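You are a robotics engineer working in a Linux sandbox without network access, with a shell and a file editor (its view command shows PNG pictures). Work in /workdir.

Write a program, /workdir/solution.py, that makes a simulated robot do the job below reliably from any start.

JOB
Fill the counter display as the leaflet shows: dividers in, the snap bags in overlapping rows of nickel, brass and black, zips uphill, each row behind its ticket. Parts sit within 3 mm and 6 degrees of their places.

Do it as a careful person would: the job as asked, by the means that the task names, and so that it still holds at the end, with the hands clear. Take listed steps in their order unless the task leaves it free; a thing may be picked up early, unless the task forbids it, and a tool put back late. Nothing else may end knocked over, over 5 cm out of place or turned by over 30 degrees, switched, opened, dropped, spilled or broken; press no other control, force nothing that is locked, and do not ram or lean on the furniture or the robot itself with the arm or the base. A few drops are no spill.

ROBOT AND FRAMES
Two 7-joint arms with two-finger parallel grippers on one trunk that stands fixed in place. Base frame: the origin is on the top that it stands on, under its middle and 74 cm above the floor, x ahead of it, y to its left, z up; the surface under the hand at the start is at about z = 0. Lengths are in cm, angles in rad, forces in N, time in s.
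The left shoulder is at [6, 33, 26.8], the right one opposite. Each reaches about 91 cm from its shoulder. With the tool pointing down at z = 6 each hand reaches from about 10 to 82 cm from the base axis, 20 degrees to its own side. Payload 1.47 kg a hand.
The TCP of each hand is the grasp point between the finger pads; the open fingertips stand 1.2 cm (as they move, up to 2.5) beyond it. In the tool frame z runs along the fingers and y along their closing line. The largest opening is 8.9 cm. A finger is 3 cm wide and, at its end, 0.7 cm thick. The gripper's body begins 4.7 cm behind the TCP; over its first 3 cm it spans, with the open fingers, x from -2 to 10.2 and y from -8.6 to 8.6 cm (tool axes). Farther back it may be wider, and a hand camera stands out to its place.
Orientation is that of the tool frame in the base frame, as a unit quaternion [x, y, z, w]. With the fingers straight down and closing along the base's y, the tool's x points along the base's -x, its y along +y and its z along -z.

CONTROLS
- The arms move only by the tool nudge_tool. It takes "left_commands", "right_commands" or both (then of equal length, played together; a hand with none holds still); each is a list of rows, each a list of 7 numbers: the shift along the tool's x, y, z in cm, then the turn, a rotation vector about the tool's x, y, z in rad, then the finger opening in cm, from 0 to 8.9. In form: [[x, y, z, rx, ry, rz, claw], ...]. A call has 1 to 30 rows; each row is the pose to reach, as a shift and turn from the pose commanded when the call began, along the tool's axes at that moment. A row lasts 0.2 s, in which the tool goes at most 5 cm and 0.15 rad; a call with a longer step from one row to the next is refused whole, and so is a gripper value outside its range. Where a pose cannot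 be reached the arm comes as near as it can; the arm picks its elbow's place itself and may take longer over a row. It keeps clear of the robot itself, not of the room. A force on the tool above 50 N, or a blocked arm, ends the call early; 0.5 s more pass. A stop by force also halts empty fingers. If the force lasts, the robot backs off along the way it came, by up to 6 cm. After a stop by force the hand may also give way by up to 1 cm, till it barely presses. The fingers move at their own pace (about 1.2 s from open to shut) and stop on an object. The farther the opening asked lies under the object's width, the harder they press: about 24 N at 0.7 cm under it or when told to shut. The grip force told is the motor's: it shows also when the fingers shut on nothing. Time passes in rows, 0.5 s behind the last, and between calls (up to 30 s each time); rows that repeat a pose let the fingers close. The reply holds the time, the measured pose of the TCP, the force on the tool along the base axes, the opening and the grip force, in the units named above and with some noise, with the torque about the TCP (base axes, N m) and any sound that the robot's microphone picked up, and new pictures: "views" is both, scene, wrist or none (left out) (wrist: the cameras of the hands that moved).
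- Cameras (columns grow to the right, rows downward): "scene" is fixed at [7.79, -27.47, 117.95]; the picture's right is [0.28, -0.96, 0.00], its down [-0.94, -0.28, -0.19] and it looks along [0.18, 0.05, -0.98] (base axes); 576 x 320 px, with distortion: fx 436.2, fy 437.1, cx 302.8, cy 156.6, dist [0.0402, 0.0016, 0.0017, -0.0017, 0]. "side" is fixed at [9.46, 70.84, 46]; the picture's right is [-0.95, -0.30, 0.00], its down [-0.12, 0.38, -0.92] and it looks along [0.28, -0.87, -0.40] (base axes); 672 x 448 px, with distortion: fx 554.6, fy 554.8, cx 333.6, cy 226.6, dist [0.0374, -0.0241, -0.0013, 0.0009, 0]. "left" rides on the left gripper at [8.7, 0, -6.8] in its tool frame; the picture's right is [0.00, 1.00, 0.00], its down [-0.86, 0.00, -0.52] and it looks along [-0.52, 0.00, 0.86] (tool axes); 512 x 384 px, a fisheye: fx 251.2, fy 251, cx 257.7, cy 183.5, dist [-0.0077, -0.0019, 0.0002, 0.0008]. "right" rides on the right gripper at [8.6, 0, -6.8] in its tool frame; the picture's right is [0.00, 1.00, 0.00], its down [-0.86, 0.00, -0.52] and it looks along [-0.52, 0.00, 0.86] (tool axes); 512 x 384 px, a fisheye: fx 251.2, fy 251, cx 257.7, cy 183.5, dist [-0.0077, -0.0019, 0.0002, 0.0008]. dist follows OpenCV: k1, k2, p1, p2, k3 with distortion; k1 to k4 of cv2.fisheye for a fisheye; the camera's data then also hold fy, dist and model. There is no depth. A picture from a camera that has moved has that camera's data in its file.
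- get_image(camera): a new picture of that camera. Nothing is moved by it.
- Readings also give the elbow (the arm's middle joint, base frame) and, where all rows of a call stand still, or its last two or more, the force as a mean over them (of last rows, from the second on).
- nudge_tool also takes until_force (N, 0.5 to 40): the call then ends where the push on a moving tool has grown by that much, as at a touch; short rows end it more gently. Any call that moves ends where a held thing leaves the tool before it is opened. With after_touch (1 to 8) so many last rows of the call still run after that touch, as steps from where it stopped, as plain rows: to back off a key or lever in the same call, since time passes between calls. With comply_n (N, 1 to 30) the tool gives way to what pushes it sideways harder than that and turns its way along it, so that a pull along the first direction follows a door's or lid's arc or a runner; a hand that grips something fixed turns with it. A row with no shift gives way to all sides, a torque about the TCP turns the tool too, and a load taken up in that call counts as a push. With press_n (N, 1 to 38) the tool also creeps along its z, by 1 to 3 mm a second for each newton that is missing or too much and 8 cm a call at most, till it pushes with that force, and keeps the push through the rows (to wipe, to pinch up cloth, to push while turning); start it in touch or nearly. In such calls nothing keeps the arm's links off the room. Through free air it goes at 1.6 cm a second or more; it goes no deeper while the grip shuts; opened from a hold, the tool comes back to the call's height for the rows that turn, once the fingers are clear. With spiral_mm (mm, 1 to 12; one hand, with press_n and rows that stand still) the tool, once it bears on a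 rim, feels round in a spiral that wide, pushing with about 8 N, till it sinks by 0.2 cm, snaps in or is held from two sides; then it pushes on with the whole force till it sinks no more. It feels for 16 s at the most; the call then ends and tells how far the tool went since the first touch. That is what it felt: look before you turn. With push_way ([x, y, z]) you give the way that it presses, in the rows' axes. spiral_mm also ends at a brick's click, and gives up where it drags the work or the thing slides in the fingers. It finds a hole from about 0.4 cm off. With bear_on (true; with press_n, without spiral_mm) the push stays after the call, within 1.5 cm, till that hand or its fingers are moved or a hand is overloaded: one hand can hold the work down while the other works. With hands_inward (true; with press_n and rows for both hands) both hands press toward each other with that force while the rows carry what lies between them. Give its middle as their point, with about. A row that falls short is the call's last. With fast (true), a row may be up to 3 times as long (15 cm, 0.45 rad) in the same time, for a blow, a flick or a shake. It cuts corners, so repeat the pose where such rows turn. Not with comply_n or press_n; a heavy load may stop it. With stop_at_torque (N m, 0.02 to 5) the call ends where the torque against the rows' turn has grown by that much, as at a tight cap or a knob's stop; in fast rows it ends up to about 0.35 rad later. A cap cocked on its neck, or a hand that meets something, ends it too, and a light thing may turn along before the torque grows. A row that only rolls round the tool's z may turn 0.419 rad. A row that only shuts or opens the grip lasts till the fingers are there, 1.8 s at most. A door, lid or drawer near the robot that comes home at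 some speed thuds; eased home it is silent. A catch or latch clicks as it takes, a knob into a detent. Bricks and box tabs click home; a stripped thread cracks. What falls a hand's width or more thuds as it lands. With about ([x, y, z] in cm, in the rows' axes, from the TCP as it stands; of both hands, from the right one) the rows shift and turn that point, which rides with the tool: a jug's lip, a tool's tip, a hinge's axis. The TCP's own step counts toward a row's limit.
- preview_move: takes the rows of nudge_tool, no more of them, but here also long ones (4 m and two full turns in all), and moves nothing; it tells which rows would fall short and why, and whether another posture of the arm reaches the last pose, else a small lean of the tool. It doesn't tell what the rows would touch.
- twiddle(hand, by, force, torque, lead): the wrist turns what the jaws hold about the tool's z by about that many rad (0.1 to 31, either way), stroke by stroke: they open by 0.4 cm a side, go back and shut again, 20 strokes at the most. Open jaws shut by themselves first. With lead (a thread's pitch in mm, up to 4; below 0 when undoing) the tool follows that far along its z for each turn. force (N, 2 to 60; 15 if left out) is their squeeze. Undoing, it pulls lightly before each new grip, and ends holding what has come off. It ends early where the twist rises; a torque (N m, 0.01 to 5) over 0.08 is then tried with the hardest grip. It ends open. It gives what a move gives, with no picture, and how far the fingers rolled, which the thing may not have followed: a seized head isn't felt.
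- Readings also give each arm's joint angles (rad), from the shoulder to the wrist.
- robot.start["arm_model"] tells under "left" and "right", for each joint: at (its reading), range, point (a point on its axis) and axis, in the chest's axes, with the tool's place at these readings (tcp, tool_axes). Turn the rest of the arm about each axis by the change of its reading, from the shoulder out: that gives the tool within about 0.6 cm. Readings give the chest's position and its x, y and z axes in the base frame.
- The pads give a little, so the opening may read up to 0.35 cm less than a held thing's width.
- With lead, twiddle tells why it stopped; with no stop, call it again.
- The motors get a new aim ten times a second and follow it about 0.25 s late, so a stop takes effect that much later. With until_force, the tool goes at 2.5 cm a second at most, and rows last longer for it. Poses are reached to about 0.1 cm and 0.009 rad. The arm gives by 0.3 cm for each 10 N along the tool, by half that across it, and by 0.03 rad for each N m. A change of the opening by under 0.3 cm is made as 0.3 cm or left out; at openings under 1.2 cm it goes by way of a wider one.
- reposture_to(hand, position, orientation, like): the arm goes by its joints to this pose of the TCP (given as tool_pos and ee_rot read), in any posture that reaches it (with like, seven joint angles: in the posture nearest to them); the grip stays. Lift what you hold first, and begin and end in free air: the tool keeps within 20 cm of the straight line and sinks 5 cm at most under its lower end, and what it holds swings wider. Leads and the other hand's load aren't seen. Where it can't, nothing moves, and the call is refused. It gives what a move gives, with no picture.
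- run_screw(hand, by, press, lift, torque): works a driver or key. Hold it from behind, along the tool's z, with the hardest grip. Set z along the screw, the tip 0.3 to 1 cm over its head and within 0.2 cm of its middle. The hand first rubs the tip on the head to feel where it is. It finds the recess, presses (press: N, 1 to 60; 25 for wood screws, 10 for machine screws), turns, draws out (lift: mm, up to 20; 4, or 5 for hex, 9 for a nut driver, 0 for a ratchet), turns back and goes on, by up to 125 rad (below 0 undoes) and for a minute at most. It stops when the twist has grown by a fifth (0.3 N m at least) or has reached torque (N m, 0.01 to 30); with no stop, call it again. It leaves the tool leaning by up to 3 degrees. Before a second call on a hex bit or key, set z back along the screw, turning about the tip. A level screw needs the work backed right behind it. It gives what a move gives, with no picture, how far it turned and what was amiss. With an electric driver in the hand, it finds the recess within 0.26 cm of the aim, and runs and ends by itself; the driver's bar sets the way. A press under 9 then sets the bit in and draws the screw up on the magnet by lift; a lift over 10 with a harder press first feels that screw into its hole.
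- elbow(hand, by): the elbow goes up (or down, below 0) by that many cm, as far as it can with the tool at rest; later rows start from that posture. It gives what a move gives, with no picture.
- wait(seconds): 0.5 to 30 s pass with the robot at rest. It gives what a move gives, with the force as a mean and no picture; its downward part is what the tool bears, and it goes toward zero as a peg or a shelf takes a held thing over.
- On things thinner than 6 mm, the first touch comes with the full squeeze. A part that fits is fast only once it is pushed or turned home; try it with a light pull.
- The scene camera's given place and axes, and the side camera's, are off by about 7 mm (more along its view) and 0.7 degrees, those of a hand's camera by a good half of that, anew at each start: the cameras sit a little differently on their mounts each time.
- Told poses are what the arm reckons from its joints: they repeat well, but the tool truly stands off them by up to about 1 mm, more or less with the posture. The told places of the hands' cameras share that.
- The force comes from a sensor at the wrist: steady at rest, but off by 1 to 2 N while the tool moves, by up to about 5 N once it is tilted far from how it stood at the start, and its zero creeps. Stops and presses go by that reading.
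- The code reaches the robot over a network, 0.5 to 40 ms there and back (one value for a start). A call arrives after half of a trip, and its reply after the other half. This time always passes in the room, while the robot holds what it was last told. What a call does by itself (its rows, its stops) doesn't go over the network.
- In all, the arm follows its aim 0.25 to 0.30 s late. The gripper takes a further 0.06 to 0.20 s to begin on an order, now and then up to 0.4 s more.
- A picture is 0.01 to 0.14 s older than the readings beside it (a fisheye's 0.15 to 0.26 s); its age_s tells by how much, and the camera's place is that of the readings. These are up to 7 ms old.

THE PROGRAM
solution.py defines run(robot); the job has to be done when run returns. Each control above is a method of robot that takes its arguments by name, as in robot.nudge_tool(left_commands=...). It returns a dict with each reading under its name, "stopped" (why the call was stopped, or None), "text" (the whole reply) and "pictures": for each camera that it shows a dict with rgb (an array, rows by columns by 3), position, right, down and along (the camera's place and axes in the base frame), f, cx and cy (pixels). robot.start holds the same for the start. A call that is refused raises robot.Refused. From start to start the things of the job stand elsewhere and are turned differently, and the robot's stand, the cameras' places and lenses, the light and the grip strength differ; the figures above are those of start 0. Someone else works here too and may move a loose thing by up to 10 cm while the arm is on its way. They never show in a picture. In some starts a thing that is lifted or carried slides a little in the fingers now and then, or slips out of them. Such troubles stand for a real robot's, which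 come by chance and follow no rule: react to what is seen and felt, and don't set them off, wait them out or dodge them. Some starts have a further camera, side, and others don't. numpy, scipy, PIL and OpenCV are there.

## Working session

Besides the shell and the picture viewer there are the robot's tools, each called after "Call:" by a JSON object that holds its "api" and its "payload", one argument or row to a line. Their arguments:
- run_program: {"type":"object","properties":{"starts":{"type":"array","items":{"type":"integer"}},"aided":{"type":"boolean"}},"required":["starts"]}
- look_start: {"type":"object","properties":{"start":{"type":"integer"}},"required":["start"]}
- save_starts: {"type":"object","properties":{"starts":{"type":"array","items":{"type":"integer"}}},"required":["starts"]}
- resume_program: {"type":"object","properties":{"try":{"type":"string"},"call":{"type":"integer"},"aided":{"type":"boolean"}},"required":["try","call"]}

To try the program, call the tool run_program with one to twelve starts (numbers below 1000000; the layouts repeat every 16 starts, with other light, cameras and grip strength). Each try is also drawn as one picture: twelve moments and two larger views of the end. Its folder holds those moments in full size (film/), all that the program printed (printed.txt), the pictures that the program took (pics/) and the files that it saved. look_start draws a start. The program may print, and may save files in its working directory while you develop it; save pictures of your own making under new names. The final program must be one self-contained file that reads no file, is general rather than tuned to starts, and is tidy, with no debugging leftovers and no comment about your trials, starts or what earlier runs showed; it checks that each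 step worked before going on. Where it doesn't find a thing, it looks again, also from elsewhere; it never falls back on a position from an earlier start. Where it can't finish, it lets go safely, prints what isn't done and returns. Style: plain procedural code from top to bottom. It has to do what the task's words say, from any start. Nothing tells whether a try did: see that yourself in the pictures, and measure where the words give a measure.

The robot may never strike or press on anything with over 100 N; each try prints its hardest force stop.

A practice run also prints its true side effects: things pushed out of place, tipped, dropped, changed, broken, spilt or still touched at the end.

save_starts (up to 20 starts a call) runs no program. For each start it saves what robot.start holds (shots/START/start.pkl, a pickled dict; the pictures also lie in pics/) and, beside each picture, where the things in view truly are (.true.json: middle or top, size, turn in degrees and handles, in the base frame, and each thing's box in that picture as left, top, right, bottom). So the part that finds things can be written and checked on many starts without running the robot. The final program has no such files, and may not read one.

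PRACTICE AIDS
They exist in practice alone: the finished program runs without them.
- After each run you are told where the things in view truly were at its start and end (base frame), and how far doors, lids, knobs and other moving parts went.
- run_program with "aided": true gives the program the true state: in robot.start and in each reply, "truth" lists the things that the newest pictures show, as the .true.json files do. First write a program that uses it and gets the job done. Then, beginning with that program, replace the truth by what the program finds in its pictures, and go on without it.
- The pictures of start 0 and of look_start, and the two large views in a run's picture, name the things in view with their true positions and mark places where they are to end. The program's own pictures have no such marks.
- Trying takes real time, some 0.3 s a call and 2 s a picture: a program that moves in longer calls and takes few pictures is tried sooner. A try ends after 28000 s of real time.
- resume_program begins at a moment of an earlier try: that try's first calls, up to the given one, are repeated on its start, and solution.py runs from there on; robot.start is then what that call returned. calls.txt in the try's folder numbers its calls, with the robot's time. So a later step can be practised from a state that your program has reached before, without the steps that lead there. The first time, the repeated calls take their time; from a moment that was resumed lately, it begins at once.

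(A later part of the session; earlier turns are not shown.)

```bash
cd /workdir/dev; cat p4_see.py
```

```text
# ---------------------------------------------------------------- finding things in pictures

# Layers of a picture: four measures, then colour classes that run from 0 to 1. ANY stands for the first three.
LIGHT, HAZE, TINT, GLARE, BLUE, YELLOW, GREY, WOOD, WHITE, ANY = range(10)


def ramp(values, low, high):
    return np.clip((values - low) / (high - low), 0, 1)


def layers(view):
    """The picture's colours, judged against the table's wood so that light and colour cast drop out."""
    if 'layers' not in view:
        rgb = cv2.GaussianBlur(view['rgb'].astype(np.float32), (0, 0), 0.6)
        tint = np.log((rgb[..., 2] + 6) / (rgb[..., 0] + 6))
        lit = (open_pixels(view) > 0) & (rgb.sum(2) > 120) & (rgb.max(2) < 250)
        counts, bins = np.histogram(tint[lit], 70, (-1.0, -0.3))
        likely = ndimage.gaussian_filter1d(counts + 1.0, 3) * np.exp(-((bins[1:] + 0.6) / 0.2) ** 2)
        tint -= bins[np.argmax(likely)]
        table = rgb[lit & (np.abs(tint) < 0.06)]
        wood = np.median(table, axis=0) if len(table) > 200 else np.array([155.0, 124.0, 84.0])
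        haze = rgb[..., 2] / wood[2] - rgb[..., 0] / wood[0]
        grey = ramp(tint, 0.15, 0.35) * ramp(tint, 0.85, 0.7)
        yellow = ndimage.grey_closing(ramp(haze, -0.02, -0.12) * ramp(tint, -0.05, -0.25), 5)
        glare = cv2.GaussianBlur((view['rgb'][..., 0] / wood[0]) ** 2.2, (0, 0), 0.6)
        view['layers'] = np.array([0.7 * np.sqrt(rgb.sum(2) / wood.sum()), 0.5 * haze, 0.4 * tint, 0.3 * glare,
                                   ramp(tint, 0.8, 0.95), yellow, grey, ramp(np.abs(tint), 0.3, 0.17),
                                   ramp(haze, 0.1, 0.5) * grey], np.float32)
    return view['layers']


def values_at(view, layer, points):
    """A layer's values at points of the room; nan where the picture doesn't show them."""
    pixels = project(view, points)
    return np.where(sample(open_pixels(view), pixels) > 0.99, sample(layers(view)[layer], pixels), np.nan)


def pattern(*groups):
    """A template from groups of (points, layer, weight of the whole group)."""
    return (np.vstack([g[0] for g in groups]), np.concatenate([[g[1]] * len(g[0]) for g in groups]),
            np.concatenate([[g[2] / len(g[0])] * len(g[0]) for g in groups]))


def outline(half_x, half_y, z, step):
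    xs, ys = (np.linspace(-h, h, int(2 * h / step) + 2) for h in (half_x, half_y))
    return np.r_[corners(xs, (-half_y, half_y), (z,)), corners((-half_x, half_x), ys[1:-1], (z,))]


def search(views, template, frame, reach, cell, yaws, blockers=(), count=1, spacing=3.0):
    """The best places and turns of a template in a frame's plane, within reach of its origin, as (score, pose)."""
    points, kinds, weights = template
    pad = int(np.hypot(points[:, 0], points[:, 1]).max() / cell) + 2
    xs, ys = (cell * np.arange(-int(r / cell) - pad, int(r / cell) + pad + 1) for r in np.broadcast_to(reach, 2))
    coarse = apply(frame, np.stack(np.broadcast_arrays(xs[::4, None], ys[None, ::4], 2.0), -1))
    clear = [cv2.resize((~hidden(v['camera'][0], coarse, blockers)).astype(np.float32), (len(ys), len(xs)))
             for v in views]
    maps = {}
    for z in np.unique(points[:, 2]):
        grid = apply(frame, np.stack(np.broadcast_arrays(xs[:, None], ys[None, :], z), -1))
        totals, shares = dict.fromkeys(kinds[points[:, 2] == z], 0.0), 0.003
        for view, free in zip(views, clear):
            pixels = project(view, grid).astype(np.float32)
            nearness = (30 / np.linalg.norm(grid - view['camera'][0], axis=-1)) ** 3
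            share = (sample(open_pixels(view), pixels) * free * nearness).astype(np.float32)
            shares = shares + share
            for kind in totals:
                totals[kind] = totals[kind] + share * sample(layers(view)[kind], pixels)
        maps.update({(z, kind): total / shares for kind, total in totals.items()})
    rows, cols = len(xs) - 2 * pad, len(ys) - 2 * pad
    best, best_yaw = np.full((rows, cols), -9.0, np.float32), np.zeros((rows, cols))
    for yaw in yaws:
        score = np.zeros((rows, cols), np.float32)
        steps = (points @ turn(Z, yaw).T / cell).round().astype(int) + pad
        for (i, j, _), z, kind, weight in zip(steps, points[:, 2], kinds, weights):
            score += np.float32(weight) * maps[z, kind][i:i + rows, j:j + cols]
        best_yaw[score > best] = yaw
        best = np.maximum(best, score)
    found = []
    for _ in range(count):
        i, j = np.unravel_index(np.argmax(best), best.shape)
        found.append((float(best[i, j]), chain(frame, flat_pose(xs[pad + i], ys[pad + j], best_yaw[i, j]))))
        best[np.hypot(np.arange(rows)[:, None] - i, np.arange(cols) - j) * cell < spacing] = -9
    return found


def degrees(low, high, step):
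    return np.radians(np.arange(low, high + step / 2, step))


def edge(a, b, across, layer, pieces, band=0.0, seen_from=(0, 0, 0)):
    """A straight edge that is brighter toward across or, with band, a dark (below 0: bright) stripe that half wide."""
    ends = np.linspace(a, b, pieces + 1)
    return np.array([[*ends[i], *ends[i + 1], *across, *seen_from, layer, band] for i in range(pieces)], float)


def measure(view, pose, edges, reach, blockers):
    """Where a picture shows the edges: their middles, the pixels found, the pixel normals and the contrasts."""
    middle, eye = (edges[:, :3] + edges[:, 3:6]) / 2, view['camera'][0]
    facing = (((apply(invert(pose), eye) - middle) * edges[:, 9:12]).sum(1) > 1.3) | ~edges[:, 9:12].any(1)
    points = apply(pose, np.linspace(edges[:, :3], edges[:, 3:6], 7, axis=1))
    line = project(view, points)
    seen = (sample(open_pixels(view), line) > 0.99) & ~hidden(eye, points, blockers)
    along = line[:, -1] - line[:, 0]
    length = np.linalg.norm(along, axis=1)
    normal = along[:, ::-1] * [-1, 1] / (length[:, None] + 1e-9)
    scale = ((project(view, apply(pose, middle + 0.1 * edges[:, 6:9])) - line[:, 3]) * normal).sum(1) / 0.1
    use = facing & seen[:, 1:-1].all(1) & (length > 0.8) & (np.abs(scale) > 2.5)
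    if not use.any():
        return np.zeros((0, 3)), np.zeros((0, 2)), np.zeros((0, 2)), np.zeros(0)
    line, normal = line[use], (normal * np.sign(scale)[:, None])[use]
    layer, band, index = edges[use, 12].astype(int), edges[use, 13], np.arange(use.sum())
    half, steps = np.maximum(np.abs(scale[use] * band), 0.9), np.arange(-reach, reach + 0.01, 0.25)
    image = np.dstack(layers(view)[:4])

    def rise_at(offset, sign):
        ends = []
        for side in (1, -1):
            spots = line[:, :, None] + (steps + offset[:, None] + side)[:, None, :, None] * normal[:, None, None]
            spots = spots.astype(np.float32).reshape(len(index), -1, 2)
            values = cv2.remap(image, spots[..., 0], spots[..., 1], cv2.INTER_CUBIC, borderMode=cv2.BORDER_REPLICATE)
            ends.append(values.reshape(len(index), 7, len(steps), 4).mean(1))
        change = ends[0] - ends[1]
        return np.where(layer[:, None] == ANY, np.linalg.norm(change[..., :3], axis=2),
                        sign[:, None] * change[index, :, np.minimum(layer, 3)])

    stripe = (rise_at(half, np.sign(band)) + rise_at(-half, -np.sign(band))) / 2
    response = np.where(band[:, None] == 0, rise_at(0 * half, np.ones(len(index))), stripe)
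    top = np.argmax(response, 1)
    k = np.clip(top, 1, len(steps) - 2)
    before, peak, after = (response[index, k + d] for d in (-1, 0, 1))
    offset = steps[k] + 0.25 * np.clip((before - after) / (2 * (before - 2 * peak + after) - 1e-9), -1, 1)
    return middle[use], line[:, 3] + offset[:, None] * normal, normal, np.where(top == k, peak, 0)


def fit(view, first, edges, reaches, slack, blockers=(), own=()):
    """Fit a thing's edges to a picture; slack is how far each of its six coordinates is likely to be off.

    Returns the pose, the share of the edges in sight that agree with it, and their number."""
    values, slack, pose = np.zeros(6), np.array(slack, float), first

    def misses(values):
        pose = chain(first, (values[:3], rotmat(values[3:])))
        return pose, ((project(view, apply(pose, middle)) - pixel) * normal).sum(1)

    def cost(values):
        miss = misses(values)[1][strong] / width
        return np.r_[np.sign(miss) * np.sqrt(np.log1p(miss ** 2)) * max(width / 0.3, 1), values / slack]

    for reach in reaches:
        middle, pixel, normal, contrast = measure(view, pose, edges, reach, [*blockers, *(placed(pose, s) for s in own)])
        strong, width = contrast > 0.025, reach / 5
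        if strong.sum() < 3:
            return pose, 0.0, 0
        values = least_squares(cost, values, x_scale=slack, max_nfev=10).x
        pose, miss = misses(values)
    agree = strong & (np.abs(miss) < 1)
    return pose, agree.mean(), int(agree.sum())


# ---------------------------------------------------------------- the display and the leaflets

def ramp_z(tier, y):
    return FLOOR_Z + (y - RAMP_Y[tier]) * np.tan(SLOPE)


def display_edges():
    rows = []
    for side in (-1, 1):
        x = side * SLOT_X
        for tier, (near, far, pieces) in enumerate([(-7, -3.9, 3), (-1.2, 1.9, 3), (4.6, 10.2, 5)]):
            rows.append(edge([x, near, ramp_z(tier, near)], [x, far, ramp_z(tier, far)], X, LIGHT, pieces, 0.205))
        rows.append(edge([side * 12.56, -9, 3.32], [side * 12.56, 8, 3.32], -side * X, HAZE, 10, 0, -side * X))
    for x in LANE_X.values():
        for tier, y in enumerate(STRIP_Y):
            z = ramp_z(tier, y)
            rows.append(edge([x - 3.3, y, z], [x + 3.3, y, z], [0, -0.93, -0.37], LIGHT, 4))
        mouth = np.array([x, POCKET_Y, POCKET_Z])
        rows.append(edge(mouth - 2.6 * X, mouth + 2.6 * X, Y, LIGHT, 4, 0.24))
        rows += [edge(mouth + [3.11 * side, -0.12, 0], mouth + [3.11 * side, 0.12, 0], side * X, LIGHT, 1)
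                 for side in (-1, 1)]
    rows.append(edge([-12, 11.38, 4.51], [12, 11.38, 4.51], -Y, HAZE, 12, 0, -Y))
    rows.append(edge([-12, -11.35, 0], [12, -11.35, 0], Z, HAZE, 12, 0, -Y))
    return np.vstack(rows)


def display_solids():
    boxes = [((-12.45, 12.45), (-11.3, 11.3), (0, 0.35)), ((-12.45, 12.45), (11.1, 11.3), (0, 4.45)),
             ((-12.45, 12.45), (-9.5, -9.3), (0, 2.6)), ((-12.45, -12.25), (-9.5, 11.3), (0, 3.25)),
             ((12.25, 12.45), (-9.5, 11.3), (0, 3.25))]
    ramps = [[[x, y, z] for x in (-12.2, 12.2) for y in RAMP_Y[k:k + 2] for z in (0, ramp_z(k, y) - 0.05)]
             for k in range(3)]
    return [solid(corners(*box)) for box in boxes] + [solid(np.array(points)) for points in ramps]


DISPLAY_EDGES, DISPLAY_SOLIDS = display_edges(), display_solids()
DISPLAY_PATTERN = pattern((outline(11.7, 10.4, 3.0, 2.0), BLUE, 1), (outline(13.6, 12.4, 3.0, 2.0), BLUE, -1))
LEAFLET = solid(np.array([[x, y, z] for x in (-22.5, 22.5) for y, z in ((-10.7, 0), (4.5, 27.5), (10, 0))]))
LEAFLET_PATTERN = pattern(
    (corners(np.linspace(-20, 20, 15), (-8.8,), (0.5,)), WOOD, -0.4),
    (np.array([[x, -9.4 + 0.553 * z, z] for x in (-20, -10, 0, 10, 20) for z in (4, 9, 16, 24)]), WOOD, -0.6),
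    (corners(np.linspace(-20, 20, 15), (-10.8,), (0.5,)), WOOD, 0.6),
    (np.array([[x, -9.4 + 0.553 * z, z] for x in (-22.2, 22.2) for z in (0.5, 4, 9)]), WOOD, 0.4))
FLAT = (1, 1, 0.1, 0.003, 0.003, 0.1)
FREE = (1, 1, 0.5, 0.02, 0.02, 0.1)


def fit_display(st, view, guess, reaches, slack=FLAT, blockers=()):
    """The display's pose and how well it agrees with the picture."""
    contents = [placed(spot, part['solid']) for part, spot in st['done']]
    pose, share, count = fit(view, guess, DISPLAY_EDGES, reaches, slack, [*st['stand'], *blockers],
                             DISPLAY_SOLIDS + contents)
    return pose, share if count >= 14 else 0.0


def spot_display(st, view, centre, blockers=()):
    """Search a picture for the display, turned any way. Returns its pose, or None."""
    score, rough = search([view], DISPLAY_PATTERN, flat_pose(*centre[:2], 0), 16, 0.3, degrees(0, 178, 2))[0]
    if score < 0.3:
        return None
    reach = np.clip(250 / np.linalg.norm(view['camera'][0] - rough[0]), 6, 12)
    fits = [fit_display(st, view, turned(rough, k * np.pi / 2), (reach, reach, 4, 2), FREE, blockers) for k in range(4)]
    pose, share = max(fits, key=lambda f: f[1])
    return pose if share > 0.65 else None


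def level(pose):
    return flat_pose(*pose[0][:2], yaw_of(pose[1]))


def calibrate(st, hand, sightings):
    """Work out a hand camera's mounting error from the display's poses in several pictures."""
    seen = [(view['told'], chain(invert(view['camera']), pose)) for view, pose in sightings]

    def misses(values):
        mount, display = (values[:3], rotmat(values[3:6])), invert(flat_pose(*values[6:]))
        gaps = [chain(display, chain(chain(told, mount), local)) for told, local in seen]
        return np.concatenate([values[:3] / 0.25, values[3:6] / 0.006, values[9:] / 0.05]
                              + [np.r_[shift / 0.06, rotvec(rot) / 0.003] for shift, rot in gaps])

    last = sightings[-1][1]
    values = least_squares(misses, np.r_[np.zeros(6), last[0][:2], yaw_of(last[1]), 0], loss='soft_l1', f_scale=3).x
    st['mount'][hand], st['display'] = values[:6], flat_pose(*values[6:9])


# ---------------------------------------------------------------- the parts

COLOUR = {'nickel': GREY, 'brass': YELLOW, 'black': GREY}
PILE_INSIDE = np.r_[outline(1.9, 2.5, 1.0, 0.8), outline(0.9, 1.3, 1.0, 1.2)]
PILE_AROUND = outline(2.9, 3.5, 1.0, 0.8)
PILE_RIM = {colour: pattern(*[(outline(2.3 + d, 2.93 + d, 0.9, 0.3), colour, -0.5 * np.sign(d))
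                              for d in (-0.3, -0.12, 0.12, 0.3)]) for colour in (GREY, YELLOW)}
FLAP_INSIDE = np.r_[corners(np.linspace(-2, 2, 11), (4.8,), (0.9,)), corners((-2.2, 2.2), np.r_[3.5:4.8:5j], (0.9,))]
FLAP_AROUND = np.r_[corners(np.linspace(-2, 2, 11), (5.6,), (0.9,)), corners((-2.95, 2.95), np.r_[3.5:4.8:5j], (0.9,))]
DIVIDER_TOP = np.r_[corners(np.r_[-9.6:-2.6:8j, 2.6:9.6:8j], (0,), (3.2,)), corners(np.r_[-1.2:1.2:4j], (0,), (5.0,))]
TICKET_FACE = corners(np.linspace(-2.6, 2.6, 7), (0,), (2.4, 3.1, 3.8))
TICKET_AROUND = np.r_[corners(np.linspace(-2.6, 2.6, 5), (-1.2, 1.2), (3.1,)), corners((-3.7, 3.7), (0,), (2.4, 3.1, 3.8))]


def plate_edges(tops, half, layer, sign):
    """The top edge of an upright plate, from its stretches as (from, to, height), and that edge's two ends."""
    rows = [edge([a, 0, z], [b, 0, z], Y, layer, round((b - a) / 1.1), sign * half) for a, b, z in tops]
    end, z = tops[-1][1] + 0.3, tops[-1][2]
    rows += [edge([side * end, -half / 2, z], [side * end, half / 2, z], sign * side * X, layer, 1, 0, -5 * side * X)
             for side in (-1, 1)]
    return np.vstack(rows)


def grip_on(heading, pitch, tip, reach=2.35):
    """The tool's pose in a part's frame, from the lowest point of the fingertips."""
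    rot = tool_down(heading, pitch)
    return np.array(tip, float) + 1.5 * abs(np.sin(pitch)) * Z - reach * rot[:, 2], rot


def divider():
    sides = [edge([3 * end, 0.15 * side, 3.2], [9.7 * end, 0.15 * side, 3.2], -side * Y, GLARE, 10)
             for end in (-1, 1) for side in (-1, 1)]
    ends = [edge([10 * end, -0.08, 3.2], [10 * end, 0.08, 3.2], -end * X, GLARE, 1) for end in (-1, 1)]
    beside = np.r_[DIVIDER_TOP + 0.9 * Y, DIVIDER_TOP - 0.9 * Y]
    beyond = corners((-11.2, -10.6, 10.6, 11.2), (0,), (3.2,))
    return {'name': 'divider', 'kind': 'divider', 'finish': None,
            'pattern': pattern((DIVIDER_TOP, WHITE, 1.15), (beside, WHITE, -1.2), (beyond, WHITE, -0.3)),
            'yaws': degrees(0, 178, 2), 'look': (21, -0.45, (0.35, -0.35)),
            'edges': plate_edges([(-9.7, -2.6, 3.2), (-1.3, 1.3, 5.0), (2.6, 9.7, 3.2)], 0.15, LIGHT, -1),
            'held edges': np.vstack(sides + ends),
            'grips': [(4 * abs(pitch), grip_on(heading, pitch, (0, 0, 3.4)))
                      for heading in (0, np.pi) for pitch in (0, -0.2, 0.2, -0.4)],
            'open': 2.0, 'shut': 0.0, 'width': 0.3, 'release': 1.4, 'camera floor': 6.2, 'lead': 0,
            'way in': ((-0.2, 4.5), (-0.2, 2.9), (0.08, 2.9), (0.03, -0.15)), 'allowed': (0.4, 0.4, 0.4, 1.0),
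            'points': corners(np.linspace(-10, 10, 7), (0,), (0.4, 3.2)),
            'solid': solid(np.r_[corners((-10, 10), (-0.35, 0.35), (0.4, 3.3)),
                                 corners((-1.7, 1.7), (-0.35, 0.35), (5.1,))])}


def ticket(finish):
    colour = COLOUR[finish]
    ends = [edge([3 * side, 0, 0.7], [3 * side, 0, 3.7], Y, ANY, 3, 0.1, side * X) for side in (-1, 1)]
    feet = [edge([3 * side, -0.05, 0.4], [3 * side, 0.05, 0.4], X, ANY, 1, 0, side * X) for side in (-1, 1)]
    return {'name': finish + ' ticket', 'kind': 'ticket', 'finish': finish,
            'pattern': pattern((TICKET_FACE, colour, 1), (TICKET_AROUND, colour, -1.2)),
            'yaws': degrees(0, 175, 5), 'look': (21, 0.0, (1.1, 1.57, 2.05)),
            'edges': plate_edges([(-2.7, 2.7, 4.0)], 0.1, TINT if finish == 'black' else HAZE, 1 if finish == 'brass' else -1),
            'held edges': np.vstack(ends + feet),
            'grips': [(3 * abs(pitch), grip_on(heading, pitch, (2.4 * np.cos(heading) * -pitch, 0, 2.8)))
                      for heading in (0, np.pi) for pitch in (0, -0.25, 0.25, -0.5, 0.5, -0.7)],
            'open': 2.0, 'shut': 0.0, 'width': 0.2, 'release': 1.3, 'camera floor': 5.6, 'lead': 0,
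            'way in': ((0, 1.8), (0, -0.1)), 'allowed': (0.4, 0.55),
            'points': corners((-3, 0, 3), (0,), (0.4, 4.0)),
            'solid': solid(corners((-3.3, 3.3), (-0.4, 0.4), (0.4, 4.1)))}


def bag(finish, tier=0):
    """Beside the dividers' tabs, the fingers must lean toward the bag's foot for the knuckles to stay clear."""
    colour = COLOUR[finish]
    leans = (0.19, 0.36, 0.52) if tier else (0.19, 0.36, 0.52, 0)
    return {'name': finish + ' bag', 'kind': 'bag', 'finish': finish,
            'pattern': pattern((PILE_INSIDE, colour, 1), (PILE_AROUND, colour, -1)),
            'yaws': degrees(0, 170, 10), 'look': (18, -0.45, (0.8, 1.57, 2.35)),
            'grips': [(12 * (lean - 0.19) ** 2, grip_on(side * np.pi / 2, -side * lean, (0, 0, 0.25), 2.3))
                      for side in (1, -1) for lean in leans],
            'open': 6.8, 'shut': 4.15, 'width': 4.8, 'release': 5.4, 'camera floor': 6.2, 'lead': 1.0,
            'points': corners((-2.6, 2.6), (-3.3, 1, 5.5), (0, 1.8)),
            'solid': solid(corners((-2.6, 2.6), (-3.3, 3.6), (-0.1, 1.8)))}


def shine(views, pose, inside, around):
    """How bright the brighter spots of a part are against what lies around it."""
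    ratios = []
    for view in views:
        part, rest = (values_at(view, LIGHT, apply(pose, points)) for points in (inside, around))
        if np.isfinite(part).mean() > 0.6 and np.isfinite(rest).mean() > 0.3:
            ratios.append((np.nanpercentile(part, 70) / np.nanmedian(rest)) ** 2)
    return np.median(ratios) if ratios else np.nan


def wrong_finish(part, views, pose):
    """Nickel and black share a tint; they differ in brightness."""
    if part['finish'] not in ('nickel', 'black'):
        return False
    if part['kind'] == 'bag':
        bright = shine(views, pose, PILE_INSIDE, outline(3.1, 3.7, 1.0, 0.8)) / 0.68
    else:
        bright = shine(views, pose, TICKET_FACE, TICKET_AROUND) / 0.72
    return bright < 1 if part['finish'] == 'nickel' else bright > 1


def flap(view, pose):
    """How clearly the clear film of a zip flap stands out beyond the pile's +y end."""
    steps = values_at(view, HAZE, apply(pose, FLAP_INSIDE)) - values_at(view, HAZE, apply(pose, FLAP_AROUND))
    return np.nanmedian(steps) if np.isfinite(steps).sum() > 7 else np.nan


def fit_pile(view, part, rough, reach, swing_degrees):
    """A pile's exact pose near a rough one, as (score, pose)."""
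    yaws = degrees(-swing_degrees, swing_degrees, 1.0)
    return search([view], PILE_RIM[COLOUR[part['finish']]], rough, reach, 0.05, yaws)[0]
```

```bash
cd /workdir/dev; cat p5_job.py dbg.py build.sh dv.py
```

```text
# ---------------------------------------------------------------- looking around

SWEEP = ((0, 0), (4, 28), (4, -28), (-14, 36), (-14, -36), (18, -34), (18, 30), (-16, 0), (0, 52), (0, -52))
HOVER = 7.5


def look_any(st, target, distance, headings=None, pitch=-0.45):
    return (look(st, st['main'], target, distance, headings, pitch)
            or look(st, other(st['main']), target, distance, headings, pitch))


def sweep(st, distance, offsets):
    """Pictures of the table around the display."""
    views = [look_any(st, st['display'][0] + [*offset, 0], distance) for offset in offsets]
    return [view for view in views if view]


def find_display(st):
    """Find the display roughly with the fixed camera, then exactly from above. Returns that view."""
    for attempt in range(3):
        scene = make_view(st['robot'].get_image(camera='scene')['pictures']['scene'])
        found = search([scene], DISPLAY_PATTERN, flat_pose(40, 0, 0), (40, 100), 0.7, degrees(0, 175, 5), (), 2, 15)
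        places = [pose[0] for score, pose in found if score > 0.15]
        if attempt == 2:
            places += [np.array([32.0, y, 0]) for y in (0, -25, 25, -50, 50, -75, 75)]
        for place in places:
            st['main'] = min(HANDS, key=lambda h: apart(place, st['arms'][h]['base']))
            view = look(st, st['main'], place, 42)
            pose = view and spot_display(st, view, place)
            if pose:
                st['display'] = level(pose)
                return view
        take_over(st, HANDS[attempt % 2])
        park(st, HANDS[attempt % 2])
    raise Setback('the display is nowhere to be seen')


def calibrate_hand(st, hand):
    """Picture the display from all sides, to learn how a hand's camera sits on its mount."""
    sightings = []
    for quarter in range(4):
        headings = yaw_of(st['display'][1]) + quarter * np.pi / 2 + np.array([-0.4, 0.4])
        view = look(st, hand, st['display'][0] + 2 * Z, 25, headings, -0.1)
        pose = view and spot_display(st, view, st['display'][0])
        if pose:
            sightings = [s for s in sightings if apart(s[1][0], pose[0]) < 1.5] + [(view, pose)]
            st['display'] = level(pose)
    if len(sightings) < 2:
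        raise Setback(f"the {hand} hand's camera can't make out the display")
    calibrate(st, hand, sightings)
    note('calibrated', hand, len(sightings), st['mount'][hand], st['display'][0], np.degrees(yaw_of(st['display'][1])))  #dbg
    st['calibrated'].append(hand)
    return [view for view, _ in sightings]


def survey(st):
    """Map the table from high up, then calibrate the camera of the hand that is nearer to the display."""
    for hand in HANDS:
        rise(st, hand, HIGH)
    views = [find_display(st), *sweep(st, 44, SWEEP[1:3])]
    beyond = flat_pose(65, st['display'][0][1], 0)
    for score, rough in search(views, LEAFLET_PATTERN, beyond, (25, 90), 0.7, degrees(-150, -30, 3), (), 2, 35):
        note('leaflet %.2f' % score, rough[0], np.degrees(yaw_of(rough[1])))  #dbg
        if score > 0.55:
            exact = search(views, LEAFLET_PATTERN, rough, 2, 0.25, degrees(-4, 4, 1))[0][1]
            st['leaflets'].append(placed(exact, LEAFLET))
    st['surveyed'] = True
    views += calibrate_hand(st, st['main'])
    st['views'] = [remount(view, st['mount'][view['hand']]) for view in views]


def is_loose(st, pose):
    """Whether a place lies on the open table."""
    local = apply(invert(st['display']), pose[0])
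    return (abs(local[0]) > 13 or abs(local[1]) > 12) and clearance(pose[0] + Z, tall_solids(st)) > 0.3


def candidates(st, part, views, centre, reach, count):
    """Places on the open table that look like the part, as (score, pose), the best first."""
    found = search(views, part['pattern'], flat_pose(*centre[:2], 0), reach, 0.2, part['yaws'], tall_solids(st), count)
    found = [(score - 0.3 * wrong_finish(part, views, pose), pose) for score, pose in found if is_loose(st, pose)]
    return sorted([f for f in found if f[0] > 0.42], key=lambda f: -f[0])


def guesses(st, part):
    """Likely places of a part: from the first pictures of the table, then from new ones."""
    taken = [placed(pose, kind['solid']) for kind, pose in st['emptied']]
    found = [f for f in candidates(st, part, st['views'], st['display'][0], (36, 60), 24)
             if clearance(f[1][0] + Z, taken) > 0.8]
    note('guesses', part['name'], ['%.2f (%.0f,%.0f)' % (s, *p[0][:2]) for s, p in found[:5]])  #dbg
    yield from [pose for kind, pose in st['emptied'][::-1] if kind['kind'] == part['kind'] == 'ticket'][:1]
    yield from [pose for score, pose in found[:3] if score > 0.7 * found[0][0]]
    for offset in SWEEP:
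        for view in sweep(st, 34, [offset]):
            found = candidates(st, part, [view], view['camera'][0], 26, 12)
            note('sweep', offset, ['%.2f (%.0f,%.0f)' % (s, *p[0][:2]) for s, p in found[:5]])  #dbg
            yield from [pose for _, pose in found[:2]]


def refine(part, view, rough, reach):
    """A standing or lying part's exact pose near a rough one, or None if it isn't there."""
    if part['kind'] == 'bag':
        score, pose = fit_pile(view, part, rough, reach, 12)
        note('  pile %.2f' % score, pose[0], truth_error(part, pose))  #dbg
        return pose if score > 0.3 else None
    score, rough = search([view], part['pattern'], rough, reach, 0.1, degrees(-6, 6, 1))[0]
    pose, share, count = fit(view, rough, part['edges'], (6, 4, 2), (0.5, 0.5, 0.03, 0.002, 0.002, 0.05))
    note('  plate %.2f %.2f %d' % (score, share, count), pose[0], truth_error(part, pose))  #dbg
    return level(pose) if score > 0.4 and share > 0.6 and count >= 3 else None


def inspect(st, part, guess):
    """Look closely at a likely place. Returns the part's pose, with a bag's zip toward +y, or None."""
    distance, pitch, slants = part['look']
    headings = [yaw_of(guess[1]) + half + slant for half in (0, np.pi) for slant in slants]
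    for _ in range(3):
        view = look_any(st, guess[0] + Z, distance, headings, pitch) or look_any(st, guess[0] + Z, distance + 7)
        found = candidates(st, part, [view], guess[0], 13, 8) if view else []
        found.sort(key=lambda f: apart(f[1][0], guess[0]) / 40 - f[0])
        poses = (refine(part, view, rough, 0.6) for _, rough in found[:3])
        pose = next((pose for pose in poses if pose and not wrong_finish(part, [view], pose)), None)
        if pose is None or part['kind'] != 'bag':
            return pose
        ahead, behind = flap(view, pose), flap(view, turned(pose, np.pi))
        note('  flap %.3f %.3f shine %.2f' % (ahead, behind, shine([view], pose, PILE_INSIDE, outline(3.1, 3.7, 1.0, 0.8))))  #dbg
        if max(ahead, behind) > 0.012 and max(ahead, behind) > 2.5 * min(ahead, behind):
            return pose if ahead > behind else turned(pose, np.pi)
        used = np.arctan2(-view['tool'][1][1, 0], -view['tool'][1][0, 0])
        guess, headings = pose, [h for h in headings if abs(wrap(h - used)) > 0.1]
    return None


def track_display(st, view, blockers=()):
    """Bring the display's pose up to date from a picture. Returns whether the picture showed it."""
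    pose, share = fit_display(st, view, level(st['display']), (7, 4, 2), FLAT, blockers)
    if share < 0.65:
        pose = spot_display(st, view, st['display'][0], blockers)
    note('  display %.2f' % share, pose and pose[0], pose and np.degrees(yaw_of(pose[1])).round(2))  #dbg
    if pose:
        st['display'] = pose
    return pose is not None


# ---------------------------------------------------------------- picking and placing

def reach_for(st, hand, pose, gap, floor):
    """Postures in which the hand can come straight down to the pose with its camera above the floor's height."""
    if apply(pose, [10.2, 0, -5.9])[2] < floor:
        return []
    return postures(st, hand, [shifted(pose, HOVER * Z), pose], gap)


def choose(st, part, source, targets, grips):
    """The easiest way to take a part to one of the targets, as (hand, grip, postures at the source, target)."""
    best, least = None, np.inf
    ways = [(penalty + 3 * (hand != st['main']), hand, grip) for hand in HANDS for penalty, grip in grips]
    for penalty, hand, grip in sorted(ways, key=lambda w: w[0]):
        if penalty > least:
            break
        picks = reach_for(st, hand, chain(source, grip), part['open'], part['camera floor'])
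        for extra, target in targets:
            if not picks or penalty + picks[0][0] + extra > least:
                continue
            puts = reach_for(st, hand, chain(chain(st['display'], target), grip), part['release'], 5.3)
            for pick, put in ((a, b) for a in picks for b in puts):
                cost = penalty + extra + pick[0] + put[0] + effort(pick[1], put[1])
                if cost < least:
                    best, least = (hand, grip, [(p[0] + (p is not pick), p[1]) for p in picks], target), cost
    return best


def lower(st, hand, goal, force):
    """Go down gently till something firm is in the way. Returns how far the hand stays above the goal."""
    short = np.inf
    for _ in range(4):
        arrived = slide(st, hand, goal, 0.4, until_force=force)
        before, short = short, st['aim'][hand][0][2] - goal[0][2]
        note('  lower short %.2f' % short, st['now'][hand + '_contact_force']) if not arrived else 0  #dbg
        if arrived or short < 0.3 or before - short < 0.25:
            break
    return short


def let_go(st, hand, gap):
    """Open the fingers and draw the hand up."""
    st['load'] = None
    set_gap(st, hand, gap)
    rise(st, hand, st['aim'][hand][0][2] + HOVER + 1, 1.5)


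def held_pose(part, view, hold):
    """A plate's pose in the hand as the picture shows it; it can only have slid down."""
    expected = chain(view['tool'], hold)
    for sag in (2.0, 0.02):
        pose, share, count = fit(view, expected, part['held edges'], (9, 5, 3, 2), (0.4, 0.1, sag, 0.003, 0.003, 0.02))
        if -1.8 < pose[0][2] - expected[0][2] < 0:
            break
    note('  held %.2f %d' % (share, count), chain(invert(expected), pose)[0], np.degrees(rotvec(chain(invert(expected), pose)[1])), view['gap'], 'TRUE', truth_held(part, expected))  #dbg
    if share < 0.6 or count < 2:
        raise Setback(f"the {part['name']} doesn't sit straight in the fingers")
    return chain(invert(view['tool']), pose)


def pick(st, part, hand, source, grip, options, opening):
    """Grasp and lift a part. Returns its pose in the hand."""
    take_over(st, hand)
    set_gap(st, hand, opening)
    if not travel(st, hand, shifted(chain(source, grip), HOVER * Z), options):
        raise Setback(f"the hand can't get to the {part['name']}")
    seen = refine(part, snap(st, hand), source, 1.0)
    if seen is None:
        raise Setback(f"the {part['name']} is no longer where it was")
    if part['kind'] == 'bag' and apart(seen[0], source[0]) < 0.7:
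        seen = chain(source, (apply(invert(source), seen[0]) * X, np.eye(3)))
    at = chain(seen, grip)
    if lower(st, hand, at, 5) > 0.6 or abs(set_gap(st, hand, part['shut']) - part['width']) > part['width'] / 10 + 0.1:
        note('  missed', gap_now(st, hand))  #dbg
        let_go(st, hand, opening)
        raise Setback(f"the fingers missed the {part['name']}")
    note('  gripped', gap_now(st, hand), st['now'][hand + '_grip_force'], st['now'][hand + '_contact_force'])  #dbg
    hold = invert(grip)
    st['emptied'].append((part, seen))
    st['load'] = {**part, 'from': st['aim'][hand], 'points': apply(hold, part['points']),
                  'least gap': gap_now(st, hand) - min(0.35, part['width'] / 2)}
    slide(st, hand, shifted(st['aim'][hand], 1.5 * Z), 0.5)
    rise(st, hand, at[0][2] + HOVER + 0.5)
    if part['kind'] == 'bag':
        view = snap(st, hand)
        score, pose = fit_pile(view, part, chain(view['tool'], hold), (0.1, 2.5), 0)
        shift = apply(invert(chain(view['tool'], hold)), pose[0])[1] if score > 0.15 else 0.0
        note('  held %.2f %.2f' % (score, shift), view['gap'], 'TRUE', truth_held(part, chain(view['tool'], hold)))  #dbg
        if abs(shift) > 1.3:
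            raise Setback(f"the {part['name']} hangs off its middle")
        hold = chain(hold, (shift * Y, np.eye(3)))
    return hold


def hover(st, part, hand, hold, target, heights):
    """Bring a held part over its target step by step, by pictures of both. Returns the tool's pose at the target."""
    seen, heights = hold, list(heights)
    at = chain(chain(st['display'], target), invert(hold))
    for _ in range(len(heights) + 3):
        if apart(at[0], st['aim'][hand][0]) > 1.5 or np.linalg.norm(rotvec(at[1].T @ st['aim'][hand][1])) > 0.1:
            rise(st, hand, at[0][2] + HOVER)
            if not travel(st, hand, shifted(at, HOVER * Z), reach_for(st, hand, at, part['release'], 0)):
                raise Setback(f"the {part['name']} can't be brought to its place")
        elif slide(st, hand, shifted(at, heights[0] * Z), 1.5) and len(heights) == 1:
            return at
        else:
            heights = heights[1:] or heights
        view = snap(st, hand)
        seen = hold if part['kind'] == 'bag' else held_pose(part, view, hold)
        if not track_display(st, view, [placed(chain(view['tool'], seen), part['solid'])]):
            raise Setback('the display is out of sight')
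        seat = apply(st['display'], target[0]), level(st['display'])[1] @ target[1]
        at = chain(seat, invert(seen))
    raise Setback('the display keeps moving')


def insert(st, part, hand, hold, target):
    """Lower a plate into its slot."""
    top = part['way in'][0][1]
    for shift in [(0, 0), (0, 0), (0, 0.1), (0, -0.1), (0.15, 0), (-0.15, 0)]:
        at = hover(st, part, hand, hold, chain(target, ([*shift, 0], np.eye(3))), (top + 0.8, top))
        least = 2.85 - apply(at, hand_points(part['width']))[:, 2].min()
        way = [shifted(at, st['display'][1] @ [0, back, max(height, least)]) for back, height in part['way in']]
        if all(lower(st, hand, goal, 3.5) < allowed for goal, allowed in zip(way, part['allowed'])):
            return
        note('  insert failed', shift)  #dbg
        slide(st, hand, shifted(st['aim'][hand], (at[0][2] + top + 0.8 - st['aim'][hand][0][2]) * Z), 0.5)
    raise Setback(f"the {part['name']} won't go into its slot")


def deliver(st, part, hand, hold, target):
    if part['kind'] != 'bag':
        insert(st, part, hand, hold, target)
    elif lower(st, hand, hover(st, part, hand, hold, target, (4.0,)), 4) > 1.5:
        raise Setback(f"something is in the way of the {part['name']}")
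    let_go(st, hand, part['release'])


def set_down(st, hand, pose):
    """Put the load down with the tool at the pose or, if the hand can't get there, right below it."""
    load = st['load']
    rise(st, hand, pose[0][2] + HOVER)
    if not travel(st, hand, shifted(pose, HOVER * Z), reach_for(st, hand, pose, load['release'], 0)):
        pose = shifted(st['aim'][hand], (pose[0][2] - st['aim'][hand][0][2]) * Z)
    lower(st, hand, pose, 4)
    let_go(st, hand, load['release'])


def misfit(st, part, view, spot):
    """How far a part sits from its spot in the display: sideways, lengthways and turned."""
    expected = chain(st['display'], spot)
    if part['kind'] == 'bag':
        score, pose = fit_pile(view, part, expected, 1.2, 14)
    else:
        pose, score, _ = fit(view, expected, part['edges'], (6, 4, 2), (0.3, 0.3, 0.3, 0.01, 0.02, 0.03))
    shift, rot = chain(invert(expected), pose)
    note('  misfit %.2f' % score, shift, np.degrees(rotvec(rot)), 'TRUE', truth_in_display(part, spot))  #dbg
    return score, shift, rot


def fill(st, part, spots):
    """Fetch a part and put it on one of the spots, given as (cost, pose in the display's frame)."""
    targets = [(cost, chain(spot, (part['lead'] * Y, np.eye(3)))) for cost, spot in spots]
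    for guess in guesses(st, part):
        for attempt in range(4):
            source = inspect(st, part, guess)
            if source is None:
                break
            if part['kind'] == 'ticket' and source[1][:, 1] @ source[0] < 0:
                source = turned(source, np.pi)
            guess = source
            plan = choose(st, part, source, targets, part['grips'])
            note(part['name'], 'at', source[0], 'plan', plan and (plan[0], plan[1][1][:, 2], plan[2][0][1]))  #dbg
            if plan is None:
                break
            hand, grip, options, target = plan
            try:
                if hand not in st['calibrated']:
                    calibrate_hand(st, hand)
                hold = pick(st, part, hand, source, grip, options, part['open'])
                deliver(st, part, hand, hold, target)
            except Setback as reason:
                note('SETBACK', reason)  #dbg
                if st['load']:
                    set_down(st, hand, st['load']['from'])
                continue
            spot = chain(target, (-part['lead'] * Y, np.eye(3)))
            st['done'].append((part, spot))
            view = snap(st, hand)
            track_display(st, view)
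            misfit(st, part, view, spot)
            return
    raise Setback(f"no {part['name']} can be found and reached")


def bag_spot(finish, tier):
    rot = turn(X, SLOPE)
    return np.array([LANE_X[finish], RAMP_Y[tier], FLOOR_Z]) + rot @ [0, 3.5, 0.12], rot


def begin(robot):
    start = robot.start
    st = {'robot': robot, 'now': start, 'arms': {h: read_arm(start, h) for h in HANDS}, 'leaflets': [], 'done': [],
          'emptied': [], 'calibrated': [], 'surveyed': False, 'working': None, 'load': None,
          'gap': dict.fromkeys(HANDS, 8.9), 'mount': {h: np.zeros(6) for h in HANDS}, 'dice': np.random.default_rng(0)}
    st['aim'] = {h: pose_now(st, h) for h in HANDS}
    st['lens'] = {h: chain(invert(st['aim'][h]), make_view(start['pictures'][h])['told']) for h in HANDS}
    st['stand'] = stand_solids(st)
    return st


def divider_spots(st):
    free = [x for x in (-SLOT_X, SLOT_X) if all(abs(spot[0][0] - x) > 1 for _, spot in st['done'])]
    return [(0, flat_pose(x, 0.9, yaw, 0.2)) for x in free for yaw in (np.pi / 2, -np.pi / 2)]


def ticket_spots(finish):
    return [(4 * half, flat_pose(LANE_X[finish], POCKET_Y, half * np.pi)) for half in (0, 1)]


def run(robot):
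    st = begin(robot)
    watch(st)  #dbg
    try:
        survey(st)
        for _ in range(2):
            fill(st, divider(), divider_spots(st))
        for tier in (2, 1, 0):
            for finish in FINISHES:
                fill(st, bag(finish, tier), [(0, bag_spot(finish, tier))])
        for finish in ('brass', 'black', 'nickel'):
            fill(st, ticket(finish), ticket_spots(finish))
        park(st, st['working'])
    except Setback as reason:
        print('Not finished:', reason)
    finally:  #dbg
        finish_log(st)  #dbg




import pickle, time
np.set_printoptions(suppress=True, linewidth=220, precision=2, floatmode='fixed')
LOG = []; TR = {'last': [], 'all': {}, 'st': None}; OUT = []
def note(*a):
    st = TR['st']
    OUT.append('[%d|%.0f] ' % (len(LOG) - 1, st['now']['time_s'] if st else 0) + ' '.join(str(x) for x in a))
    open('notes.txt', 'a').write(OUT[-1] + '\n')
def truth_pose(t):
    return flat_pose(*t['centre'][:2], np.radians(t['yaw']), t['centre'][2])
def _match(part):
    key = {'divider': 'row divider', 'bag': '%s snap bag' % part['finish'], 'ticket': '%s ticket' % part['finish']}[part['kind']]
    return [t for t in TR['last'] if t['name'] == key]
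def truth_error(part, pose):
    T = _match(part)
    if not T: return ''
    t = min(T, key=lambda t: apart(t['centre'], pose[0])); P = truth_pose(t)
    if part['kind'] == 'divider': P = turned(P, np.pi / 2)
    d = chain(invert(P), pose)
    return 'err %s %.1f' % (d[0][:2], np.degrees(wrap(yaw_of(d[1]), np.pi)))
def truth_in_display(part, spot):
    T = _match(part); D = [t for t in TR['last'] if t['name'] == 'counter display']
    if not T or not D: return ''
    D = level(truth_pose(D[0]))
    if abs(wrap(yaw_of(D[1]) - yaw_of(TR['st']['display'][1]))) < 0.02: D = flat_pose(*D[0][:2], yaw_of(TR['st']['display'][1]))
    t = min(T, key=lambda t: apart(apply(invert(D), t['centre']), spot[0])); d = chain(invert(D), truth_pose(t))
    return '%s yaw %.0f tilt %s' % (d[0], np.degrees(yaw_of(d[1])), t['tilt'])
def truth_held(part, expected):
    T = _match(part)
    if not T: return ''
    mid = apply(expected, {'divider': [0, 0, 2.7], 'ticket': [0, 0, 2.2], 'bag': [0, 1.0, 0.9]}[part['kind']])
    t = min(T, key=lambda t: np.linalg.norm(np.array(t['centre']) - mid))
    return '%s tilt %s' % ((np.array(t['centre']) - mid) @ expected[1], t['tilt'])
def watch(st):
    TR['st'] = st; robot = st['robot']; TR['t0'] = time.time()
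    def wrapm(name):
        f = getattr(robot, name)
        def g(**k):
            try: r = f(**k)
            except robot.Refused as e:
                note('REFUSED', name, str(e)[:60], joints_now(st, k['hand']) if 'hand' in k else '', np.array(k.get('like', [])), np.array(k.get('position', []))); raise
            if r.get('stopped') and 'as was asked' not in r['stopped']: note('STOP', name, r['stopped'][:200])
            for l in r.get('text', '').split('\n'):
                if ('short' in l and name != 'preview_move') or 'sound' in l.lower() or 'hear' in l.lower(): note('TEXT', l[:200])
            if name == 'get_image' and 'truth' in r: TR['last'] = r['truth']
            return r
        setattr(robot, name, g)
    for n in ('nudge_tool', 'reposture_to', 'get_image', 'wait', 'preview_move'): wrapm(n)
_snap = snap
def snap(st, hand):
    v = _snap(st, hand)
    LOG.append(dict(view={k: x for k, x in v.items()}, truth=TR['last'], told_tool=pose_now(st, hand), t=st['now']['time_s'], joints=joints_now(st, hand), display=st.get('display')))
    return v
def finish_log(st):
    keep = {k: v for k, v in st.items() if k not in ('robot', 'now', 'views')}
    pickle.dump(LOG, open('log.pkl', 'wb')); pickle.dump(keep, open('st.pkl', 'wb'))
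    print('real %.0f s, %d pictures, %d done' % (time.time() - TR['t0'], len(LOG), len(st['done'])))
#!/bin/bash
cd /workdir/dev
if [ "$1" = final ]; then cat p1_geom.py p2_arm.py p3_cam.py p4_see.py p5_job.py | grep -v '#dbg$' > ../solution.py
else cat p1_geom.py p2_arm.py p3_cam.py p4_see.py p5_job.py dbg.py $2 > ../solution.py; fi
python3 -c "import ast;src=open('/workdir/solution.py').read();exec(compile(src,'s','exec'),{})" && wc -l ../solution.py
import pickle,sys,glob,os,time
for f in ('p1_geom','p2_arm','p3_cam','p4_see','p5_job'):
    if os.path.exists(f'/workdir/dev/{f}.py'): exec(compile(open(f'/workdir/dev/{f}.py').read(),f,'exec'))
def note(*a): print(*a)
def truth_error(*a): return ""
truth_in_display=truth_held=truth_error
from cam import save,tile,up
np.set_printoptions(suppress=True,linewidth=200,precision=3)
def load(run): return pickle.load(open(glob.glob(f'/workdir/runs/{run}*/log.pkl')[0],'rb'))
def rect(view,pose,xr,yr,res):
    a=np.arange(xr[0],xr[1],res); b=np.arange(yr[1],yr[0],-res)
    P=apply(pose,np.stack(np.broadcast_arrays(a[None,:],b[:,None],0.0),-1))
    m=project(view,P).astype(np.float32)
    return cv2.remap(view['rgb'],m[...,0],m[...,1],cv2.INTER_CUBIC)
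def label(im,t,col=(255,255,0)):
    im=np.ascontiguousarray(im).copy(); cv2.putText(im,str(t),(3,12),0,0.4,col,1); return im
```

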